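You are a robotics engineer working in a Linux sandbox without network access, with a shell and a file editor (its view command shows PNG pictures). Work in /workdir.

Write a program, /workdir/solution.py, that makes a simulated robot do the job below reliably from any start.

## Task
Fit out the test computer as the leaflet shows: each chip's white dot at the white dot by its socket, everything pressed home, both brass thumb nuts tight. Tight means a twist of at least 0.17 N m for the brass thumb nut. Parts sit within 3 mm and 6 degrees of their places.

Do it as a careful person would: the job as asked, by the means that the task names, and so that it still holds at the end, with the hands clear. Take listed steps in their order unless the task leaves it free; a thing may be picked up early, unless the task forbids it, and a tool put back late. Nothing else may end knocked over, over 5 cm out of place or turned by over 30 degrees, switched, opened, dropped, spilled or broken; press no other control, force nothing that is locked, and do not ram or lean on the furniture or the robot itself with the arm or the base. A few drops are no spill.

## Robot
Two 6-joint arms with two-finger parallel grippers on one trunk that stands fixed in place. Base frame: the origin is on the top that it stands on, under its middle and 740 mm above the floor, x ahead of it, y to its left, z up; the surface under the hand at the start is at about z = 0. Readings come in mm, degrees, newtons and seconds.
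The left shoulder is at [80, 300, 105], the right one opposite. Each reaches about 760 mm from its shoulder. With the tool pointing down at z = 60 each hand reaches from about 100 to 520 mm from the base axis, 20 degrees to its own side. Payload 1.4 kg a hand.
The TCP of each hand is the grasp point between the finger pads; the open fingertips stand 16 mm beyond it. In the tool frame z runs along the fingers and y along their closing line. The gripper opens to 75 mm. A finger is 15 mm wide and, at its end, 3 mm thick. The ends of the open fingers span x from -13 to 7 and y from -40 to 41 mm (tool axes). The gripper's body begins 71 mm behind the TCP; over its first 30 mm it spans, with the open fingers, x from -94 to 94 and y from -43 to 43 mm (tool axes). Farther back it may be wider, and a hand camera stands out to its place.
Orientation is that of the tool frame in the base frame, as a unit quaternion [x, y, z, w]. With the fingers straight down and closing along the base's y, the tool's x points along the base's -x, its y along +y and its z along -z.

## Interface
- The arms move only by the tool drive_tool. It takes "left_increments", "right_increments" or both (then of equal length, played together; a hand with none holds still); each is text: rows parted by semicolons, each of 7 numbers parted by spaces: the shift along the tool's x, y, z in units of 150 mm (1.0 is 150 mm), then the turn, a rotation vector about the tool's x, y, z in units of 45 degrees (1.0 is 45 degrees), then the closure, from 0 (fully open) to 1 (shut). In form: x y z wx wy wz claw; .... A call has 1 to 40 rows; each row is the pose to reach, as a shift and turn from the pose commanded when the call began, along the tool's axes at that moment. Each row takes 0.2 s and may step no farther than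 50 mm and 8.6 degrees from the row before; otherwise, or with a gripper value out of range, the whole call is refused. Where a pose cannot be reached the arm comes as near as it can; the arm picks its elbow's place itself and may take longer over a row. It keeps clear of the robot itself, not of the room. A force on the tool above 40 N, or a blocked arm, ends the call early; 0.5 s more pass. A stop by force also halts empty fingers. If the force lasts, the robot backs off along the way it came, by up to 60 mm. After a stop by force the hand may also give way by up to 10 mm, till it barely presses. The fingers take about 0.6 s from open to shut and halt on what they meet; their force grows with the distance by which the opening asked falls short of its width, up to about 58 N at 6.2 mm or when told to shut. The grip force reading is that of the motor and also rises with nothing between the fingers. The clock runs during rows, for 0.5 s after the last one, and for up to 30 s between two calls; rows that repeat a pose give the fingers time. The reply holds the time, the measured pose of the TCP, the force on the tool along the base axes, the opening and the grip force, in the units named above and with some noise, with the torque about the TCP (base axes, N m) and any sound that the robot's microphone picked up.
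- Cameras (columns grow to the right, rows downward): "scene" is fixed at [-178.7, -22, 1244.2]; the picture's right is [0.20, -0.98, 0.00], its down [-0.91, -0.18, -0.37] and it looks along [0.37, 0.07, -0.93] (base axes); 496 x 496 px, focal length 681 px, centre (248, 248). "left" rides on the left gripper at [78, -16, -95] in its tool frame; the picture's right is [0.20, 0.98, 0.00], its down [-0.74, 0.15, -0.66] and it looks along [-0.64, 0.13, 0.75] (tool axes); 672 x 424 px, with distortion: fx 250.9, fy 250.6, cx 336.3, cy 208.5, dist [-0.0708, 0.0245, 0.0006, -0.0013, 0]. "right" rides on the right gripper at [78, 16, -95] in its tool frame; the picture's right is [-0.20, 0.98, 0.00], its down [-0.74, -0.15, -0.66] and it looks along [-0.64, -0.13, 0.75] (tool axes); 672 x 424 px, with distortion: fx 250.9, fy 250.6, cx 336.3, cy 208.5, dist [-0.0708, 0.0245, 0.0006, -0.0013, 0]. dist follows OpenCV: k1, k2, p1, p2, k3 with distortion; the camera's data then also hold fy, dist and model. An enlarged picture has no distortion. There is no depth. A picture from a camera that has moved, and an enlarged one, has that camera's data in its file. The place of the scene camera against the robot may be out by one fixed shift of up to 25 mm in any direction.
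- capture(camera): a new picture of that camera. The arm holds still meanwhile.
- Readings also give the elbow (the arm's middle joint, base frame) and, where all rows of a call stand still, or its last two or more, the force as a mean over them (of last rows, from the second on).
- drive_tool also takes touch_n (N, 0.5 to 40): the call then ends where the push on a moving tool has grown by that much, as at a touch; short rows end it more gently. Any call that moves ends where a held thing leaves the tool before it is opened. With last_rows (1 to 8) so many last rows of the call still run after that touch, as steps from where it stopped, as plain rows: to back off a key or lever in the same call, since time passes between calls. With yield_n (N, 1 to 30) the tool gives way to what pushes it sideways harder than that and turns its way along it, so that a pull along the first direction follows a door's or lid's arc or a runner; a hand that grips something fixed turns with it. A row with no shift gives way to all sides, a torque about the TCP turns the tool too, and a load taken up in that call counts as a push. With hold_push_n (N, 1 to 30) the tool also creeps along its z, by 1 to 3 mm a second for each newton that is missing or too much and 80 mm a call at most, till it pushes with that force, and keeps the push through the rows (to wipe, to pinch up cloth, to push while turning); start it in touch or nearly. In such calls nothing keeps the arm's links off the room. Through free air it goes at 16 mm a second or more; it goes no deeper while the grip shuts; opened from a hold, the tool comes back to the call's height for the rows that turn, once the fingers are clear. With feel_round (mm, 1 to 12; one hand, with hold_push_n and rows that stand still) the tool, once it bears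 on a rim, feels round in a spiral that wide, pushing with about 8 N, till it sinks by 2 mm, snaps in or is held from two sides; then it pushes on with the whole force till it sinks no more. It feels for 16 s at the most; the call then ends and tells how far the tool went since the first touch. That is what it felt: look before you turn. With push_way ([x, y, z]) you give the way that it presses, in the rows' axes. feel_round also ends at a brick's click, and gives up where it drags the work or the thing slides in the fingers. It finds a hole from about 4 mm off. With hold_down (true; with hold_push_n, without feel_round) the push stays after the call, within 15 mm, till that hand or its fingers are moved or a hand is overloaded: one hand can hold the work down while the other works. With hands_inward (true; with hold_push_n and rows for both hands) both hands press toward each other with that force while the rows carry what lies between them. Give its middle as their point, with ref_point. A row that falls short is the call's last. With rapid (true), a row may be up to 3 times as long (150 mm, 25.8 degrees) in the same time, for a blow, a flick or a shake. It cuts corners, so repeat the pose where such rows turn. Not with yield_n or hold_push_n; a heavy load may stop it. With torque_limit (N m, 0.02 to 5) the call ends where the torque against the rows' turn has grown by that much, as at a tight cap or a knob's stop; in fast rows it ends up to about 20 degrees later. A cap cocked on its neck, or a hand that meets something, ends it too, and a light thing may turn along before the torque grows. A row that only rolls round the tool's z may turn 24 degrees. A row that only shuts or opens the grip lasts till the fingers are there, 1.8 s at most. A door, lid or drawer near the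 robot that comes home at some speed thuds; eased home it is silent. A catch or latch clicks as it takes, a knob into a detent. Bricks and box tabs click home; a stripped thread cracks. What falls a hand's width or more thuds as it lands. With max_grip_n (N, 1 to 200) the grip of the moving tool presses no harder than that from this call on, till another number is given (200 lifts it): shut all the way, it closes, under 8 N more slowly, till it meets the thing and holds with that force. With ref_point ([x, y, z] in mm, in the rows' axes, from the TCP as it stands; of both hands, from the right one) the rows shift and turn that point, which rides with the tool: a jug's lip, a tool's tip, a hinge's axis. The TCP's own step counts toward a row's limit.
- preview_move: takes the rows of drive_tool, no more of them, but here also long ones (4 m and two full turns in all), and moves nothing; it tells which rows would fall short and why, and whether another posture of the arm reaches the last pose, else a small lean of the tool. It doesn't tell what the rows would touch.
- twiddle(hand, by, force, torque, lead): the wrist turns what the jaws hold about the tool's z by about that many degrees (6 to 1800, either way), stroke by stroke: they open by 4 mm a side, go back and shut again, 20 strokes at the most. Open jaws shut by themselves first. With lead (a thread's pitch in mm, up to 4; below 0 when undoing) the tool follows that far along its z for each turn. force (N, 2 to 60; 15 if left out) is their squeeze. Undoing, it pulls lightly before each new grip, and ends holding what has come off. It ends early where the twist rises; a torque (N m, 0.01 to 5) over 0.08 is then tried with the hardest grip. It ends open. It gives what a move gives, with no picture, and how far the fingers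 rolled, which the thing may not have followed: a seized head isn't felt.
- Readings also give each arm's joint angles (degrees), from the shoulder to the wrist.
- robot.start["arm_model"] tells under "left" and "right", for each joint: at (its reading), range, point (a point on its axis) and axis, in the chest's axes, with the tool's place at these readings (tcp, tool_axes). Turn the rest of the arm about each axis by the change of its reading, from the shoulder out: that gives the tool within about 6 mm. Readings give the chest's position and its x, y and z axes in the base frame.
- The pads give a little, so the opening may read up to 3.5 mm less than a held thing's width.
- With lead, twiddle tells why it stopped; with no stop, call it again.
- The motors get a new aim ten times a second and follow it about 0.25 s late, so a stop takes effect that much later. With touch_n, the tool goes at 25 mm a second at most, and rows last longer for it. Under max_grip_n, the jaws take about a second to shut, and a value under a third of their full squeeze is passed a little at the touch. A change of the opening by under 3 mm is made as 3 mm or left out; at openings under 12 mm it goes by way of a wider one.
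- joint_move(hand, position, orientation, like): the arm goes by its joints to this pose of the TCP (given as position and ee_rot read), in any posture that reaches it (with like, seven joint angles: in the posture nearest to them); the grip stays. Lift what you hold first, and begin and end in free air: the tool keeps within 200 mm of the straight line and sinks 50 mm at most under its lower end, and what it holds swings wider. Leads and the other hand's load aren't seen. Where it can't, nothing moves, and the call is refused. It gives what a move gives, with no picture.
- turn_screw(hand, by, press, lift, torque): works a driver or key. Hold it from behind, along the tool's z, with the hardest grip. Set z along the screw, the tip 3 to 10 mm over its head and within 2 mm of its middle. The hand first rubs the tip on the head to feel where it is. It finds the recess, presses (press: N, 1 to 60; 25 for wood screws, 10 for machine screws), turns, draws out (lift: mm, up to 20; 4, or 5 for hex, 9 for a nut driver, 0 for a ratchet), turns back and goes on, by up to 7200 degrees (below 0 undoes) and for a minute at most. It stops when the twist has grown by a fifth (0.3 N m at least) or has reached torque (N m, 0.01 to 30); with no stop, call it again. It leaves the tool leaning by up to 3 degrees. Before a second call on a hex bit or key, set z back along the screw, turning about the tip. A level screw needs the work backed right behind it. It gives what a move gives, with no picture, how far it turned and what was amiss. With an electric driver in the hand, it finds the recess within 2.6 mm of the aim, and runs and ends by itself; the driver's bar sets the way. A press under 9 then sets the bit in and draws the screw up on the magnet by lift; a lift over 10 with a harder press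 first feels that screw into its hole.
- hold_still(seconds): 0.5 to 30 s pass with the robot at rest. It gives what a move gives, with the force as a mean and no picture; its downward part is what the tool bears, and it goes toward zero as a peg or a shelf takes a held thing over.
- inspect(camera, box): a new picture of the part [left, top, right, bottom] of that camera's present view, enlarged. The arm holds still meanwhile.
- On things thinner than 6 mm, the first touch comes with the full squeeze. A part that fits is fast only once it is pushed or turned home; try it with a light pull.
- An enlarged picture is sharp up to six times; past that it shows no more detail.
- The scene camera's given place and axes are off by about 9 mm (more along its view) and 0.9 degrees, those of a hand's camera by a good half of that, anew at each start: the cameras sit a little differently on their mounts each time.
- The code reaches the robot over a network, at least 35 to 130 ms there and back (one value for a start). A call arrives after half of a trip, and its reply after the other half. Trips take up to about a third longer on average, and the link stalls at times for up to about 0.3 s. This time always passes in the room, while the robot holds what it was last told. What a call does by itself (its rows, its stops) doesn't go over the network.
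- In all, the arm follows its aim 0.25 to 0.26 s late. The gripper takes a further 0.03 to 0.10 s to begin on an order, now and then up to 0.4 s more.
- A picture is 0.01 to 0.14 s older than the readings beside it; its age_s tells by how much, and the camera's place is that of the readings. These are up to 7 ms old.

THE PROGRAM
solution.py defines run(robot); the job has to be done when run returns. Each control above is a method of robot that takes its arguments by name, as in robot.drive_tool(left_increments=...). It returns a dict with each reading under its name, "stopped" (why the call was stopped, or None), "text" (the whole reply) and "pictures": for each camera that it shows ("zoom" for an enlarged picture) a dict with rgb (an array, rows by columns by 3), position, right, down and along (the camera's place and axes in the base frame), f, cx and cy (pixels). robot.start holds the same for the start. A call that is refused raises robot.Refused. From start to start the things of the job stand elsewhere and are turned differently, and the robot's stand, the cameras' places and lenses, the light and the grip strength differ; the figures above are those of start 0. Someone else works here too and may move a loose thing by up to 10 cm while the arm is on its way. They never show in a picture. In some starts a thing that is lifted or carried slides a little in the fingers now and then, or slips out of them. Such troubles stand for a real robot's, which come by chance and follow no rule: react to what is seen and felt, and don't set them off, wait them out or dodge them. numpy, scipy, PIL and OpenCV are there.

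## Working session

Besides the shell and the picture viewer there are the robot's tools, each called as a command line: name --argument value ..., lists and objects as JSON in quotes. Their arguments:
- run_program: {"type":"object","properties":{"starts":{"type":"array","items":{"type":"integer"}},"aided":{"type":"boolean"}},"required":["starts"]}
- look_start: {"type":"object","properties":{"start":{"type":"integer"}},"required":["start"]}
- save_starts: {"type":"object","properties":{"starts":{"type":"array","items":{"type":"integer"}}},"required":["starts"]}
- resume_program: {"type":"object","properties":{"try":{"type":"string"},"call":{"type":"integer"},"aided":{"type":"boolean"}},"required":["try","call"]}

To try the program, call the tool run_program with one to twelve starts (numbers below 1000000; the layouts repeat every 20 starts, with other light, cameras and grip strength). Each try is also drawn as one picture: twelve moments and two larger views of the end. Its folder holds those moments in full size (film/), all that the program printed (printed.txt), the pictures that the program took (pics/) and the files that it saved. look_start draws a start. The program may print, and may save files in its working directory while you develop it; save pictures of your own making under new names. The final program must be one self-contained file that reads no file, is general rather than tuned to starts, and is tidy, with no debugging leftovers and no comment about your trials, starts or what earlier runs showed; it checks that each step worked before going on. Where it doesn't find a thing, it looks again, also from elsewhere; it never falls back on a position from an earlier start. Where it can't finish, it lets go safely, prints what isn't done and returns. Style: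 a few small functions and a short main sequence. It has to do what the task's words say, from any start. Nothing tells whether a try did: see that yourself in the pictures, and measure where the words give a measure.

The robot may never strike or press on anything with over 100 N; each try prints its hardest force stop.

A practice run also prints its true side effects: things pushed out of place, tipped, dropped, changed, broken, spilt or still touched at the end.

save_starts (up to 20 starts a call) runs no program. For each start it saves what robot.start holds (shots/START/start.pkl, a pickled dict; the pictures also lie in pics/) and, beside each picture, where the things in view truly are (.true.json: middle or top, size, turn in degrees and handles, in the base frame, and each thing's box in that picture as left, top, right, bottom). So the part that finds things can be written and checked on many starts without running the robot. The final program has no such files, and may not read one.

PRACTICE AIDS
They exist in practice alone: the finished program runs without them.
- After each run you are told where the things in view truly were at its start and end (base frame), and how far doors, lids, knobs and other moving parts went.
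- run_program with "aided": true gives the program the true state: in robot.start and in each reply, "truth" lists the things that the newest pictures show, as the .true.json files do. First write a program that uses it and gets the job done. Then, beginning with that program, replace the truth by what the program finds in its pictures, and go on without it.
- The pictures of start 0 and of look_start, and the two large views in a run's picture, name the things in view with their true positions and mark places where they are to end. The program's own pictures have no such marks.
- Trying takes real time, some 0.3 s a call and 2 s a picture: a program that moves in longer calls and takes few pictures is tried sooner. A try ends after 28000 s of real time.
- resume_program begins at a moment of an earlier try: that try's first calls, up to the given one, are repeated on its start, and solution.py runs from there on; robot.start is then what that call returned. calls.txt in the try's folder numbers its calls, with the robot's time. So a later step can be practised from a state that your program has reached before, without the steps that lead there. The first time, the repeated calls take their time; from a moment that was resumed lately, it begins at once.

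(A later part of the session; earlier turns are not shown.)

```bash
cd /workdir; ls; wc -l src/*.py core.py dev.py solution.py; cat src/a_geom.py src/b_models.py
```

```text
FY.pkl
__pycache__
ba.py
ba_board.py
ba_finger.py
boards.pkl
cal6.pkl
core.py
dev.py
kin.py
lab.py
mont.py
montage.py
o1.py
pics
runs
shots
solution.py
src
start0
t1.py
t10.py
t11.py
t12.py
t13.py
t14.py
t15.py
t16.py
t17.py
t18.py
t19.py
t2.py
t20.py
t3.py
t4.py
t5.py
t6.py
t7.py
t8.py
t9.py
truths.py
v
x_views.py
  116 src/a_geom.py
  126 src/b_models.py
  220 src/c_vision.py
  165 src/d_arm.py
   97 src/e_plan.py
  129 src/f_cell.py
  184 src/g_handle.py
   32 core.py
  141 dev.py
   28 solution.py
 1238 total
"""Fits out the test computer: chips, fuses, heat sink, memory, cards, clamp bar and thumb nuts.

Every thing is a small set of coloured convex solids. Poses are found by laying the edges of these
solids over a picture; the same fits calibrate the arms and steer each part into its seat.
Lengths are in mm; poses are 4 x 4 matrices in the base frame, with the table top at z = 0.
"""
import functools
import itertools
from dataclasses import dataclass, field

import cv2
import numpy as np
from numpy.linalg import inv, norm
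from scipy.optimize import least_squares
from scipy.spatial import ConvexHull
from scipy.spatial.transform import Rotation


# ---------------------------------------------------------------- poses

def pose(at=(0, 0, 0), turn=(0, 0, 0)):
    """The pose with this origin, turned by this rotation vector (degrees)."""
    matrix = np.eye(4)
    matrix[:3, :3] = cv2.Rodrigues(np.radians(np.array(turn, float)))[0]
    matrix[:3, 3] = at
    return matrix


def flat(x, y, z=0.0, yaw=0.0):
    return pose((x, y, z), (0, 0, yaw))


def turn_of(matrix):
    return Rotation.from_matrix(matrix[:3, :3]).as_rotvec(degrees=True)


def heading(vector):
    return np.degrees(np.arctan2(vector[1], vector[0]))


def carry(matrix, points):
    return np.asarray(points, float) @ matrix[:3, :3].T + matrix[:3, 3]


def between(a, b, share):
    step = inv(a) @ b
    return a @ pose(share * step[:3, 3], share * turn_of(step))


def raised(matrix, height):
    return flat(0, 0, height) @ matrix


def gap(a, b):
    """Shift and turn from pose a to pose b, along the base axes."""
    return np.r_[b[:3, 3] - a[:3, 3], turn_of(b @ inv(a))]


def nudged(matrix, step):
    """The pose shifted and turned about its own origin, along the base axes."""
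    moved = pose(turn=step[3:]) @ matrix
    moved[:3, 3] = matrix[:3, 3] + step[:3]
    return moved


# ---------------------------------------------------------------- shapes

def box(x, y, low, high, length, width, paint):
    return np.array([(x + i * length / 2, y + j * width / 2, z)
                     for i in (-1, 1) for j in (-1, 1) for z in (low, high)]), paint


def drum(x, y, low, high, across, paint, sides=16):
    angles = np.arange(sides) * 2 * np.pi / sides
    return np.array([(x + across / 2 * np.cos(a), y + across / 2 * np.sin(a), z)
                     for a in angles for z in (low, high)]), paint


class Shape:
    """Convex solids, held as their planes and as points along their edges."""

    def __init__(self, solids, spacing=1.0):
        self.corners = [corners for corners, _ in solids]
        self.paints = np.array([paint for _, paint in solids], float)
        self.bounds = np.array([(c.min(0), c.max(0)) for c in self.corners])
        self.planes, samples = [], []
        for index, corners in enumerate(self.corners):
            hull = ConvexHull(corners)
            self.planes.append(np.unique(hull.equations.round(5), axis=0))
            for facet, side in np.argwhere(hull.neighbors > np.arange(len(hull.neighbors))[:, None]):
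                one, other = hull.equations[[facet, hull.neighbors[facet, side]]]
                if one[:3] @ other[:3] < 0.9999:
                    a, b = corners[np.delete(hull.simplices[facet], side)]
                    count = int(norm(b - a) / spacing + 0.6)
                    samples += [np.r_[a + (b - a) * (k + 0.5) / count, (b - a) / norm(b - a), one, other, index]
                                for k in range(count)]
        samples = np.random.default_rng(0).permutation(samples)
        self.points, self.tangents, self.faces = samples[:, :3], samples[:, 3:6], samples[:, 6:14].reshape(-1, 2, 4)
        self.owner = samples[:, 14].astype(int)


def skin(solids, spacing):
    """Points all over these solids, about that far apart."""
    points = []
    for corners, _ in solids:
        for a, b, c in corners[ConvexHull(corners).simplices]:
            count = int(2 * max(norm(b - a), norm(c - a), norm(c - b)) / spacing) + 1
            points += [a + ((b - a) * i + (c - a) * j) / count for i in range(count + 1) for j in range(count + 1 - i)]
    points = np.array(points)
    return points[np.unique(np.rint(points / spacing), axis=0, return_index=True)[1]]


@dataclass(eq=False)
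class Thing:
    shape: Shape
    pose: np.ndarray


# A paint is red, green, blue and shine. Shiny faces may look light or dark; vague ones give no edges.
TABLE, GREEN, BLACK, WHITE = (200, 190, 160, 0), (45, 125, 80, 0), (50, 50, 52, 0), (230, 228, 220, 0)
GREY, SLATE, MAUVE, PLUM = (165, 168, 176, 0), (85, 92, 105, 0), (115, 105, 120, 0), (125, 58, 110, 0)
RED, YELLOW, BLUE, VIOLET = (180, 50, 45, 0), (205, 165, 45, 0), (50, 80, 160, 0), (145, 60, 165, 0)
BRASS, STEEL, VAGUE = (170, 125, 40, 1), (170, 170, 168, 1), (np.nan, np.nan, np.nan, 0)

PCB = 13.6
SOCKETS = [(-88, -38, 53), (-16, -38, 53), (46, -38, 38), (97, -38, 38), (-92, -78, 33)]
BOARD = Shape(
    [box(0, 0, 0, 8, 254, 210, SLATE), box(0, 0, 12, PCB, 246, 202, GREEN)]
    + [box(x, y, PCB, 18.7, length, 19.4, BLACK) for x, y, length in SOCKETS]
    + [drum(x - length / 2 - 3.8, y, PCB, PCB + 0.1, 5.2, WHITE) for x, y, length in SOCKETS]
    + [box(x, -76, PCB, 23, 22, 8, BLACK) for x in (-26, 16)]
    + [box(68, 14 + 24 * k, PCB, 21.5, 92.3, 7.6, WHITE) for k in range(4)]
    + [box(-55, 20 + 26 * k, PCB, 25.4, 78, 9, BLACK) for k in range(3)]
    + [box(-8, 20 + 26 * k, PCB, PCB + 0.1, 10, 8, colour) for k, colour in enumerate((BLUE, YELLOW, RED))]
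    + [box(x, y, PCB, 16, 19, 6, BLACK) for x, y in
       ((-100, -12), (-18, -14), (14, -14), (52, -14), (92, -14), (56, -66), (56, -80))]
    + [drum(x, y, PCB, 25, 8, BLUE) for x, y in ((88, -68), (102, -68), (95, -82))]
    + [drum(-55, y, PCB, 86, 10, (120, 115, 35, 1), 6) for y in (-3, 95)]
    + [drum(-55, y, 86, 101, 5.8, STEEL) for y in (-3, 95)], 1.2)

WALL, LEAFLET, NEIGHBOUR = -420, 203, 385
ROOM = Shape([box(WALL - 200, 0, -1, 900, 400, 1600, WHITE), box(NEIGHBOUR + 300, 30, 0, 55, 600, 400, WHITE)]
             + [box(0, LEAFLET + 200 + 10 * k, 0, 19 * (k + 1), 440, 400, WHITE) for k in range(15)], 100)
STANDS = Shape([drum(0, 0, 0, 90, 96, BLACK), drum(0, 0, 0, 900, 56, BLACK)] + [box(58, y, 0, 3, 72, 200, BLACK) for y in (-300, 300)]
               + [drum(60, y, 0, 140, 84, BLACK) for y in (-300, 300)], 100)

# Cuts through a finger, from its tip up: z, front and back x, inner y, outer y at the front and at the back.
FINGER_CUTS = [(16, 7, -5.1, 0, 2.9, 2.3), (-10.6, 6.8, -28.4, 0.8, 7.7, 2.3),
               (-49.9, 6.8, -63.9, 3.3, 24, 24), (-60, 5.1, -97, 4.7, 24.1, 24.1)]


def finger(side):
    cuts = [[(front, side * inner, z), (back, side * inner, z), (front, side * thick, z), (back, side * thin, z)]
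            for z, front, back, inner, thick, thin in FINGER_CUTS]
    return [(np.array(low + high), BLACK) for low, high in zip(cuts, cuts[1:])]


PALM = [box(-42, 0, -100, -66, 106, 92, VAGUE)]
WRIST = [drum(-44, 0, -170, -100, 60, BLACK, 8), box(40, 0, -126, -112, 110, 44, BLACK), box(86, 0, -127, -94, 32, 56, BLACK)]
FINGERS = {side: Shape(finger(side)) for side in (-1, 1)}
PALM_SHAPE = Shape([box(-42, 0, -100, -57, 112, 140, VAGUE)], 20)
CLUTTER = Shape([box(0, -60, 0, 28, 800, 520, GREY), box(255, 30, 0, 78, 210, 260, GREY)], 100)

TRAY = Shape([box(0, 0, 0, 4, 124, 201, GREY)] + [box(0, -71 + 45 * k, 4, 14, 120, 12.4, BLACK) for k in range(3)]
             + [box(x, 63, 4, 13, 22, 7, GREY) for x in (-28, 28)], 1.5)
RACK = Shape([box(0, 0, 0, 6, 124, 223, GREY)] + [box(0, -95 + 28 * k, 6, 15, 96, 8, GREY) for k in range(4)]
             + [box(0, 25 + 34 * k, 6, 21, 108, 10, GREY) for k in range(3)], 1.5)


@dataclass(eq=False)
class Kind:
    """A kind of part, standing on z = 0; it is gripped across y."""
    name: str
    solids: list
    bite: float             # height of the fingertips when it is gripped
    depth: float = 0.0      # how far it sinks into its seat
    offsets: tuple = (0,)   # where along x it may be gripped
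    turns: tuple = (0,)     # the ways round it may go

    def __post_init__(self):
        self.shape, self.skin = Shape(self.solids, 0.7), skin(self.solids, 2.5)
        self.height = self.shape.bounds[:, 1, 2].max()
        gripped = self.shape.bounds[self.shape.bounds[:, 1, 2] > self.bite, :, 1]
        self.width, self.middle = np.ptp(gripped), (gripped.min() + gripped.max()) / 2


def chip(name, length, top, paint, *marks):
    solids = [box(0, 0, 2.5, top, length, 13.7, paint), drum(3.4 - length / 2, 0, top, top + 0.05, 5.2, WHITE), *marks]
    pins = [box(0, y, 0, 6, length - 1.5, 1, VAGUE) for y in (-7.4, 7.4)]
    return Kind(name, solids + pins, 3.8, 2.5, (0, -length / 5, length / 5))


def card(name, paint):
    chips = [box(x, -2.1, z - 4.4, z + 4.4, length, 2.6, VAGUE)
             for x, z, length in ((-26, 39, 34), (21, 39, 19), (-30, 23, 19), (-2, 23, 19), (28, 23, 24))]
    solids = [box(0, 0, 7.2, 68, 100, 1.6, paint), box(0, 0, 0, 7.2, 68, 1.6, VAGUE)]
    return Kind(name, solids + chips, 50, 7.2, (0, -15, 15, -30, 30))


def rounded(length, width, radius, height, paint):
    corners = [drum(i * (length / 2 - radius), j * (width / 2 - radius), 0, height, 2 * radius, paint)[0] for i in (-1, 1) for j in (-1, 1)]
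    return np.concatenate(corners), paint


PROCESSOR, VIDEO = chip("processor", 50.6, 7.6, BLACK), chip("video chip", 50.6, 7.6, PLUM)
ROM = chip("ROM", 35.3, 7.6, MAUVE, drum(-4.1, 0, 7.6, 7.65, 7.5, (165, 180, 190, 0)))
CLOCK = chip("clock chip", 30.2, 12.6, BLUE)
CHIPS = PROCESSOR, VIDEO, ROM, CLOCK
FUSE = Kind("fuse", [box(0, 0, 6.4, 16.7, 4.1, 18, VIOLET), box(0, 0, 16.7, 18.7, 5.1, 19.1, VIOLET)]
            + [box(0, y, 0, 6.4, 0.7, 5.4, STEEL) for y in (-4.9, 4.9)], 15, 6.4, turns=(0, 180))
FUSE_HEAD = flat(0, 0, 17.7)
LIE = pose((0, 0, 2.55), (0, -87.2, 0)) @ inv(FUSE_HEAD)
LYING_FUSE = Kind("fuse", [(carry(LIE, corners), paint) for corners, paint in FUSE.solids], 0.3)
SINK = Kind("heat sink", [box(0, 0, 0, 3.7, 53.8, 19.1, VAGUE), box(0, 0, 3.7, 4.9, 53.7, 19, STEEL)]
            + [box(0, 3.52 * (k - 2.5), 4.9, 12.9, 53.7, 1.4, STEEL) for k in range(6)], 3, 1.6, (0, -10, 10), (0, 180))
MEMORY = Kind("memory module", [box(0, 0, 5.2, 24.5, 89, 1.3, GREEN), box(0, 0, 0, 5.2, 74, 1.3, VAGUE)]
              + [box(10.64 * (k - 3.5), -1.9, 9.4, 22.4, 7.5, 2.5, BLACK) for k in range(8)], 11, 5.2, (0, -15, 15))
CARDS = card("red card", RED), card("yellow card", YELLOW), card("blue card", BLUE)
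BAR = Kind("clamp bar", [rounded(118, 18, 4, 7.8, BLACK)] + [drum(x, 0, 7.8, 7.85, 7, (90, 85, 70, 1)) for x in (-49, 49)],
           1.5, 15, (0, -15, 15), (0, 180))
NUT = Kind("thumb nut", [drum(0, 0, 4.7, 13, 22, BRASS, 24), drum(0, 0, 0, 4.7, 11.4, BRASS), drum(0, 0, 13, 13.05, 6.4, (60, 45, 20, 1))],
           4.5, 7, turns=tuple(range(0, 360, 20)))

# What goes where on the board, in the leaflet's order.
SEATS = ([(kind, flat(x, y, 16.2)) for kind, (x, y, _) in zip((PROCESSOR, VIDEO, ROM, ROM, CLOCK), SOCKETS)]
         + [(FUSE, flat(x, -76, 16.6, 90)) for x in (-26, 16)] + [(SINK, flat(-16, -38, 22.3))]
         + [(MEMORY, flat(68, 14 + 24 * k, 16.3)) for k in (3, 2, 1, 0)]
         + [(kind, flat(-55, 72 - 26 * k, 18.2)) for k, kind in enumerate(CARDS)]
         + [(BAR, flat(-55, 46, 86.4, 90))] + [(NUT, flat(-55, y, 94.2)) for y in (95, -3)])


@dataclass(eq=False)
class Part:
    kind: Kind
    pose: np.ndarray
    holder: Thing = None
    in_hand: np.ndarray = None
    seated: bool = False

    @property
    def shape(self):
        return self.kind.shape
```

```bash
cd /workdir; cat src/c_vision.py src/d_arm.py
```

```text
# ---------------------------------------------------------------- seeing

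DARK = 20.0


class Picture:
    """A picture without distortion, with the pose of its camera (x right, y down, z along the view)."""

    def __init__(self, data, tint=1.0):
        self.rgb, self.f = data["rgb"], data["f"]
        self.centre = np.array([data["cx"], data["cy"]]) - 0.5
        self.size = np.array(self.rgb.shape[1::-1])
        self.pose = pose(data["position"])
        self.pose[:3, :3] = Rotation.from_matrix(np.array([data["right"], data["down"], data["along"]]).T).as_matrix()
        self.given = self.pose
        self.log = np.log(cv2.GaussianBlur((self.rgb / tint).astype(np.float32), (0, 0), 0.8) + DARK)

    def pixels(self, points):
        local = carry(inv(self.pose), points)
        return self.f * local[..., :2] / np.maximum(local[..., 2:], 1) + self.centre

    def rays(self, pixels):
        return np.c_[(pixels - self.centre) / self.f, np.ones(len(pixels))] @ self.pose[:3, :3].T

    def holds(self, pixels, margin=3):
        return np.all((pixels > margin) & (pixels < self.size - margin), axis=-1)

    def sample(self, pixels):
        return cv2.remap(self.log, pixels.astype(np.float32), None, cv2.INTER_LINEAR, borderMode=cv2.BORDER_REPLICATE)

    def frame(self, points):
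        """A box of the picture's own proportions round these points, which shows up to 4.5 pixels a millimetre."""
        pixels = np.clip(self.pixels(points), 0, self.size)
        least = max(self.f / norm(np.mean(points, 0) - self.pose[:3, 3]) / 4.5, 1 / 6)
        span = self.size * min(max(*(np.ptp(pixels, axis=0) + 16) / self.size, least), 1)
        corner = np.clip((pixels.min(0) + pixels.max(0) - span) / 2, 0, self.size - span)
        return [int(value) for value in (*corner, *(corner + span))]


def cast(picture, pixels, things):
    """Depth, expected colour and shine, and number of the thing that shows at each pixel (-1 for the table)."""
    rays, eye = picture.rays(pixels), picture.pose[:3, 3]
    depth, paint, seen = np.full(len(rays), 1e4), np.tile(np.array(TABLE, float), (len(rays), 1)), np.full(len(rays), -1)
    for number, thing in enumerate(things):
        shape, local, origin = thing.shape, rays @ thing.pose[:3, :3], carry(inv(thing.pose), eye)
        middles, radii = shape.bounds.mean(1) - origin, norm(np.ptp(shape.bounds, axis=1), axis=1) / 2
        near = (middles @ local.T) ** 2 >= np.outer((middles ** 2).sum(1) - radii ** 2, (local ** 2).sum(1))
        for index in np.flatnonzero(near.any(1)):
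            rows, planes = np.flatnonzero(near[index]), shape.planes[index]
            slope = local[rows] @ planes[:, :3].T + 1e-12
            reach = -(planes[:, :3] @ origin + planes[:, 3]) / slope
            enter = np.where(slope < 0, reach, -np.inf)
            first, face = enter.max(1), enter.argmax(1)
            hit = (first > 0) & (first < np.where(slope > 0, reach, np.inf).min(1)) & (first < depth[rows])
            depth[rows[hit]], seen[rows[hit]], paint[rows[hit]] = first[hit], number, shape.paints[index]
            paint[rows[hit], :3] *= 0.55 + 0.45 * np.clip(planes[face[hit], :3] @ thing.pose[2, :3], 0, 1)[:, None]
    return depth, paint, seen


@dataclass
class Edges:
    """Edge points that ought to show: place, direction, the log colours on their two sides, whether they shine,
    and their worth, which is greater where few others run the same way."""
    points: np.ndarray
    tangents: np.ndarray
    before: np.ndarray
    after: np.ndarray
    shiny: np.ndarray
    source: np.ndarray
    worth: np.ndarray


def across(picture, points, tangents):
    pixels = picture.pixels(points)
    along = picture.pixels(points + 0.1 * tangents) - pixels
    return pixels, along[:, ::-1] * [1, -1] / (norm(along, axis=1, keepdims=True) + 1e-9)


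def visible_edges(picture, things, others, most=500):
    points, tangents, source = [], [], []
    for number, thing in enumerate(things):
        shape, eye = thing.shape, carry(inv(thing.pose), picture.pose[:3, 3])
        placed = carry(thing.pose, shape.points)
        rows = np.flatnonzero(((shape.faces @ np.r_[eye, 1]).max(1) > 0) & picture.holds(picture.pixels(placed), 6))
        points.append(placed[rows])
        tangents.append(shape.tangents[rows] @ thing.pose[:3, :3].T)
        source.append(np.c_[np.full(len(rows), number), rows])
    keep = slice(None, None, sum(map(len, points)) // (3 * most) + 1)
    points, tangents, source = (np.concatenate(part)[keep] for part in (points, tangents, source))
    pixels, normals = across(picture, points, tangents)
    depth, paint, _ = cast(picture, np.concatenate([pixels + k * normals for k in (-2.5, -0.3, 0.3, 2.5)]), things + others)
    depth, colour, shiny = depth.reshape(4, -1), np.log(paint[:, :3] + DARK).reshape(4, -1, 3), paint[:, 3].reshape(4, -1).any(0)
    own = carry(inv(picture.pose), points)[:, 2]
    clean = (norm(colour[0] - colour[1], axis=1) < 0.25) & (norm(colour[2] - colour[3], axis=1) < 0.25)
    stands_out = norm(colour[2] - colour[1], axis=1) > np.where(shiny, 0.1, 0.4)
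    shown = (depth[1:3].min(0) > own * (1 - 2 / picture.f) - 0.3) & clean & stands_out
    worth = ((normals[shown] @ normals[shown].T) ** 8).sum(1) ** -0.5
    return Edges(points[shown], tangents[shown], colour[1, shown], colour[2, shown], shiny[shown], source[shown],
                 worth * len(worth) / max(worth.sum(), 1e-9))


def hue(log_colour):
    return log_colour - log_colour.mean(-1, keepdims=True)


def edge_evidence(picture, edges, points, tangents, reach):
    """For each edge point: how well each step across it, out to reach pixels, looks like that edge."""
    pixels, normals = across(picture, points, tangents)
    strip = picture.sample(pixels[:, None] + normals[:, None] * np.arange(-reach - 3, reach + 4)[:, None])
    step = (edges.after - edges.before).astype(np.float32)
    size, plain, hues = norm(step, axis=1, keepdims=True), np.exp(strip), hue(strip)
    slope, jump = (np.where(edges.shiny[:, None], norm(change, axis=2), np.einsum("nsc,nc->ns", change, step / size))
                   for change in (plain[:, 3:-1] - plain[:, 1:-3], strip[:, 5:-1] - strip[:, 1:-5]))
    wrong = (((hues[:, :-6] - hue(edges.before)[:, None]) ** 2).sum(2) + ((hues[:, 6:] - hue(edges.after)[:, None]) ** 2).sum(2))
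    left, middle, right = slope[:, :-2], slope[:, 1:-1], slope[:, 2:]
    peak = (middle > left) & (middle >= right) & (middle > 0)
    offset = np.arange(-reach, reach + 1) + (left - right) / np.minimum(2 * (left - 2 * middle + right), -1e-6)
    strength = np.clip(jump / np.clip(0.5 * size, 0.25, 0.5), 0, 1) ** 2 * np.exp(-wrong / 0.3) * peak
    return pixels, normals, np.where(peak, offset, 0), strength


def best_shift(picture, edges, reach):
    """The shift in the picture, within reach pixels, at which the most edges are met."""
    _, normals, _, strength = edge_evidence(picture, edges, edges.points, edges.tangents, int(1.5 * reach) + 2)
    strength = cv2.dilate(strength.astype(np.float32), np.ones((1, 3 + 2 * (reach // 12)), np.uint8))
    steps = np.linspace(-reach, reach, min(2 * reach + 1, 25))
    shifts = np.array(list(itertools.product(steps, steps)))
    columns = np.rint(normals @ shifts.T).astype(int) + strength.shape[1] // 2
    votes = edges.worth @ np.take_along_axis(strength, columns, 1) * (1 - 0.1 * norm(shifts, axis=1) / reach)
    return shifts[votes.argmax()]


@dataclass
class Fit:
    """A motion, the share of the edges that are then met, their number, and the motion's inverse covariance."""
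    motion: np.ndarray
    score: float = 0.0
    count: int = 0
    weight: np.ndarray = None


def refine(picture, things, others, doubt, frame, step):
    """One descent of fit, from this step on."""
    prior, reach = np.diag(1 / doubt ** 2), 40
    for stage, span in enumerate((40, 12, 16, 10, 7, 5, 4, 3, 3, 2, 2)):
        if stage and span > reach:
            continue
        motion = frame @ pose(step[:3], step[3:]) @ inv(frame)
        if stage in (0, 1, 7):
            edges, base = visible_edges(picture, [Thing(t.shape, motion @ t.pose) for t in things], others), inv(motion)
            if len(edges.points) < 12:
                return Fit(np.eye(4))
        points, tangents = carry(motion @ base, edges.points), edges.tangents @ (motion @ base)[:3, :3].T
        normals, local = across(picture, points, tangents)[1], carry(inv(picture.pose), points)
        pull = np.c_[normals, -(normals * local[:, :2]).sum(1) / local[:, 2]] * picture.f / local[:, 2:]
        pull = pull @ picture.pose[:3, :3].T @ frame[:3, :3]
        slopes = np.c_[pull, np.radians(np.cross(carry(inv(frame), points) - step[:3], pull))]
        if stage == 0:
            reach = int(np.clip(2.5 * np.percentile(norm(slopes * doubt, axis=1), 80), 4, 40))
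        if stage < 2:
            span = min(span, reach)
            offset, strength = normals @ best_shift(picture, edges, span), np.ones(len(points))
        else:
            _, _, offset, strength = edge_evidence(picture, edges, points, tangents, span)
            choice = (strength * np.exp(-0.5 * (offset / (0.7 * span)) ** 2)).argmax(1)[:, None]
            offset, strength = (np.take_along_axis(a, choice, 1)[:, 0] for a in (offset, strength))
        change = np.zeros(6)
        for _ in range(4):
            miss = offset - slopes @ change
            trust = edges.worth * strength / (1 + (miss / (0.3 * span)) ** 2) ** (1 if span > 3 else 2) * min(1, 60 / len(miss)) / (0.25 * span) ** 2
            weight = slopes.T @ (slopes * trust[:, None])
            change = np.linalg.solve(weight + prior, slopes.T @ (offset * trust) - prior @ step)
        step = step + change
    score = np.mean(edges.worth * (strength > 0.2) * (abs(miss) < 1.4)) - 0.002 * step @ prior @ step
    return Fit(frame @ pose(step[:3], step[3:]) @ inv(frame), score, len(miss), weight)


def fit(picture, things, others, doubt, frame=None, tries=1, enough=0.75):
    """The motion that lays things, as one body, over the picture; others may hide them or show behind them.

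    doubt holds how far they may be off, in mm and degrees along the axes of frame (the first one's pose).
    """
    frame, doubt, best = things[0].pose if frame is None else frame, np.array(doubt, float), Fit(np.eye(4))
    for kick in np.random.default_rng(0).normal(size=(tries, 6)) * (np.arange(tries) > 0)[:, None]:
        best = max(best, refine(picture, things, others, doubt, frame, kick * doubt), key=lambda found: found.score)
        if best.score > enough:
            break
    return best


def likeness(log_colours, paint):
    """From 0 to 1: how well these colours can be that paint, in light or shade."""
    difference = log_colours - np.log(np.array(paint[:3], np.float32) + DARK)
    return np.exp(-0.5 * ((hue(difference) ** 2).sum(-1) / 0.25 ** 2 + (difference.mean(-1) / 0.7) ** 2))


def spot(picture, patches, height, middle, span, step, yaws, count):
    """Likely places of a flat thing, best first. Its patches are (x, length, width, paint); it lies within span of middle."""
    grid = np.arange(-span, span, step)
    x, y = np.meshgrid(middle[0] + grid, middle[1] + grid)
    pixels = picture.pixels(np.stack([x, y, np.full_like(x, height)], -1))
    colours, shown = picture.sample(pixels), picture.holds(pixels, 1)
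    likes = [(likeness(colours, paint) * shown).astype(np.float32) for *_, paint in patches]
    size = int(max(abs(at) + length / 2 + width for at, length, width, _ in patches) / step) + 2
    offsets = step * np.add.outer(1j * np.arange(-size, size + 1), np.arange(-size, size + 1))
    scores = np.zeros((len(yaws),) + x.shape, np.float32)
    for score, yaw in zip(scores, yaws):
        local = offsets * np.exp(-1j * np.radians(yaw))
        for like, (at, length, width, _) in zip(likes, patches):
            outside = np.maximum(abs(local.real - at) - length / 2, abs(local.imag) - width / 2)
            core, rim = outside <= 0, (outside > 0) & (outside < max(0.25 * width, 2))
            score += cv2.filter2D(like, -1, (core / core.sum() - 0.7 * rim / rim.sum()).astype(np.float32)) / len(patches)
    best, places = scores.max(0), []
    for _ in range(count):
        peak = np.unravel_index(best.argmax(), best.shape)
        places.append((best[peak], flat(x[peak], y[peak], 0, yaws[scores[:, peak[0], peak[1]].argmax()])))
        best[np.hypot(x - x[peak], y - y[peak]) < 0.7 * patches[0][2]] = -1
    return places


# ---------------------------------------------------------------- the arms

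class Trouble(Exception):
    """A step did not work."""


SHOULDER, UPPER_ARM, FOREARM, ELBOW_BEND, WRIST_DROP, HAND = (20, 105), 264.0, 252.3, 13.72, 73.9, (44.05, 0, 166.1)
JOINTS = [0, 1, 3, 4, 5, 6]
OPENING = 75.0
FRICTION = np.array([0.17, 0.3, 0.15, 0.15, 0.3, 0.2])
STIFFNESS = np.array([85, 85, 85, 10, 10, 10]) * 1e3


class Arm:
    """An arm with its hand camera. Poses that go in and out are true ones, as far as it is calibrated."""

    def __init__(self, robot, side):
        self.robot, self.side = robot, side
        model = robot.start["arm_model"][side]
        self.foot = complex(*model["point"][0][:2])
        self.limits = np.array(model["range"])[JOINTS]
        self.offsets, self.camera_error, self.calibrated = np.zeros(6), np.eye(4), False
        self.opening, self.held, self.lag, self.tint, self.drift = OPENING, None, np.zeros(6), 1.0, np.eye(4)
        self.read(robot.start)
        self.told = self.forward(self.joints)
        self.lens = Picture(robot.start["pictures"][side])
        self.nominal_mount = inv(self.told) @ self.lens.pose

    def links(self, joints):
        """Elbow, wrist, centre of the hand's joints and the motor beside it, for each set of joint angles."""
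        swing, upper, fore, pitch = np.radians(np.moveaxis(joints, -1, 0)[:4])
        spans = [UPPER_ARM * np.exp(1j * upper), FOREARM * np.exp(1j * (upper + fore - np.radians(ELBOW_BEND))),
                 WRIST_DROP * np.exp(1j * (upper + fore + pitch)), -45j * np.exp(1j * (upper + fore + pitch))]
        plane = SHOULDER[1] + 1j * SHOULDER[0] + np.cumsum(spans, 0)
        ground = self.foot + plane.imag * np.exp(-1j * swing)
        return np.stack([ground.real, ground.imag, plane.real], -1)

    def forward(self, joints):
        q = np.reshape(joints, (-1, 6))
        turn = (Rotation.from_euler("ZY", np.c_[-q[:, 0], q[:, 1:4].sum(1)], degrees=True)
                * Rotation.from_euler("XZ", np.c_[90 - q[:, 4], -q[:, 5]], degrees=True))
        tools = np.tile(np.eye(4), (len(q), 1, 1))
        tools[:, :3, :3], tools[:, :3, 3] = turn.as_matrix(), self.links(q)[2] + turn.apply(HAND)
        return tools.reshape(np.shape(joints)[:-1] + (4, 4))

    def inverse(self, tools):
        """Joint angles for each tool pose; NaN where it is too far away."""
        t = np.reshape(tools, (-1, 4, 4))
        centre = t[:, :3, 3] - t[:, :3, :3] @ HAND
        ground = centre[:, 0] + 1j * centre[:, 1] - self.foot
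        turn = Rotation.from_rotvec(np.outer(-np.angle(ground), (0, 0, 1))) * Rotation.from_matrix(t[:, :3, :3])
        pitch, yaw, roll = turn.as_euler("YXZ").T
        pitch %= 2 * np.pi
        span = centre[:, 2] - SHOULDER[1] + 1j * (abs(ground) - SHOULDER[0]) - WRIST_DROP * np.exp(1j * pitch)
        with np.errstate(invalid="ignore"):
            bend = np.arccos((abs(span) ** 2 - UPPER_ARM ** 2 - FOREARM ** 2) / (2 * UPPER_ARM * FOREARM))
            upper = np.angle(span / (UPPER_ARM + FOREARM * np.exp(1j * bend)))
        q = np.degrees([-np.angle(ground), upper, bend, pitch - upper - bend, -yaw, -roll]).T
        return (q + (0, 0, ELBOW_BEND, -ELBOW_BEND, 90, 0)).reshape(np.shape(tools)[:-2] + (6,))

    def slack(self, joints):
        """Degrees left to the nearest limit, for true joint angles."""
        read = joints - self.offsets
        left = np.minimum(read - self.limits[:, 0], self.limits[:, 1] - read).min(-1)
        return np.nan_to_num(np.minimum(left, joints[..., 2] - 2 * ELBOW_BEND), nan=-90)

    @property
    def tool(self):
        return self.drift @ self.forward(self.joints + self.offsets)

    def aim(self, tool):
        """What the motors read when the tool truly has this pose, near the present one."""
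        return self.inverse(inv(self.drift) @ tool) - self.offsets

    @property
    def mount(self):
        return self.nominal_mount @ self.camera_error

    def read(self, reply):
        tool = pose(reply[f"{self.side}_position"], Rotation.from_quat(reply[f"{self.side}_ee_rot"]).as_rotvec(degrees=True))
        self.joints, self.width = self.inverse(tool), reply[f"{self.side}_grip_width"]
        self.force, self.reply = np.array(reply[f"{self.side}_force"]), reply

    def drive(self, path, **options):
        """Plays a path of joint angles, as the motors read them. Tells whether it ran to its end."""
        tools = self.forward(np.array(path))
        for first in range(0, len(tools), 40):
            steps = inv(self.told) @ tools[first:first + 40]
            rows = [np.r_[step[:3, 3] / 150, turn_of(step) / 45, 1 - self.opening / OPENING] for step in steps]
            text = ";".join(" ".join(f"{value:.5f}" for value in row) for row in rows)
            self.read(self.robot.drive_tool(**{f"{self.side}_increments": text}, **options))
            self.told = self.told @ steps[-1]
            if self.reply["stopped"] or "out of reach" in self.reply["text"]:
                self.told = self.forward(self.joints)
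                return False
        return True

    def sweep(self, stops, stride=35.0):
        """Rows that go by the joints from the present command through these stops, with a pause at each."""
        path = [self.inverse(self.told)]
        for stop in stops:
            for count in itertools.count(1):
                rows = np.linspace(path[-1], stop, count + 1)
                tools = self.forward(rows)
                turns = Rotation.from_matrix((inv(tools[:-1]) @ tools[1:])[:, :3, :3]).magnitude()
                if norm(np.diff(tools[:, :3, 3], axis=0), axis=1).max() < stride and np.degrees(turns.max()) < 7.5:
                    break
            path += [*rows[1:], stop]
        return path[1:]

    def slide(self, shift, stride=4.0, **options):
        """Moves the command in a straight line by this shift."""
        count = int(norm(shift) / stride) + 1
        line = [pose(np.multiply(shift, k / count)) @ self.told for k in [*range(1, count + 1), count]]
        return self.drive(self.inverse(line), **options)

    def follow(self, tools, **options):
        """Goes through these poses, which lie near the present one and near each other."""
        stops = self.aim(np.array(tools)) + self.lag
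        return self.drive(self.sweep(stops[:1], 4) + [*stops[1:], stops[-1]], **options)

    def strain(self, force, point):
        """By how much each joint has to be told beyond its place to exert this force at this point of the tool."""
        places = self.forward(self.joints + self.offsets + np.r_[np.zeros((1, 6)), 1e-3 * np.eye(6)]) @ np.r_[point, 1]
        return np.degrees(np.degrees((places[1:, :3] - places[0, :3]) / 1e-3) @ force / STIFFNESS)

    def grip(self, opening, force=200):
        self.opening = float(np.clip(opening, 0, OPENING))
        self.drive([self.inverse(self.told)] * 6, max_grip_n=force)

    def settle(self, tool, points=((0, 0, 16),), within=0.6, tries=5, rise=4):
        """Comes down onto a pose, again and again till these points of the tool are within so much of their places.

        Each joint always arrives from the same side, so that its friction can be made up for."""
        goal = self.aim(tool)
        lifted = self.aim(raised(tool, rise)) - goal
        side = np.where(abs(lifted) > 0.05, np.sign(lifted), 1)
        run_up = side * np.maximum(abs(lifted), 2 * FRICTION + 0.2)
        for attempt in range(tries):
            aim = goal + self.lag - side * FRICTION
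            if not self.drive(self.sweep([aim + run_up]) + [aim + run_up * share for share in (0.6, 0.3, 0.1, 0, 0)]):
                raise Trouble("the hand met something")
            self.lag = np.clip(self.lag + 0.6 * (goal - self.joints), -1.5, 1.5)
            miss = carry(self.tool, points) - carry(tool, points)
            if norm(miss * (1, 1, 0.6), axis=1).max() < within * (1 + 0.1 * attempt):
                return

    def look(self, points):
        """An enlarged picture of these points."""
        self.lens.pose = self.tool @ self.mount
        return self.true_view(self.robot.inspect(camera=self.side, box=self.lens.frame(points))["pictures"]["zoom"])

    def true_view(self, data):
        picture = Picture(data, self.tint)
        picture.pose = self.tool @ inv(self.forward(self.joints)) @ picture.given @ self.camera_error
        return picture

    def fingers(self, tool):
        return [Thing(FINGERS[side], tool @ flat(0, side * max(0.495 * self.width - 0.08, 0))) for side in (-1, 1)]

    def hand(self, picture):
        tool = picture.pose @ inv(self.mount)
        return self.fingers(tool) + [Thing(PALM_SHAPE, tool)]
```

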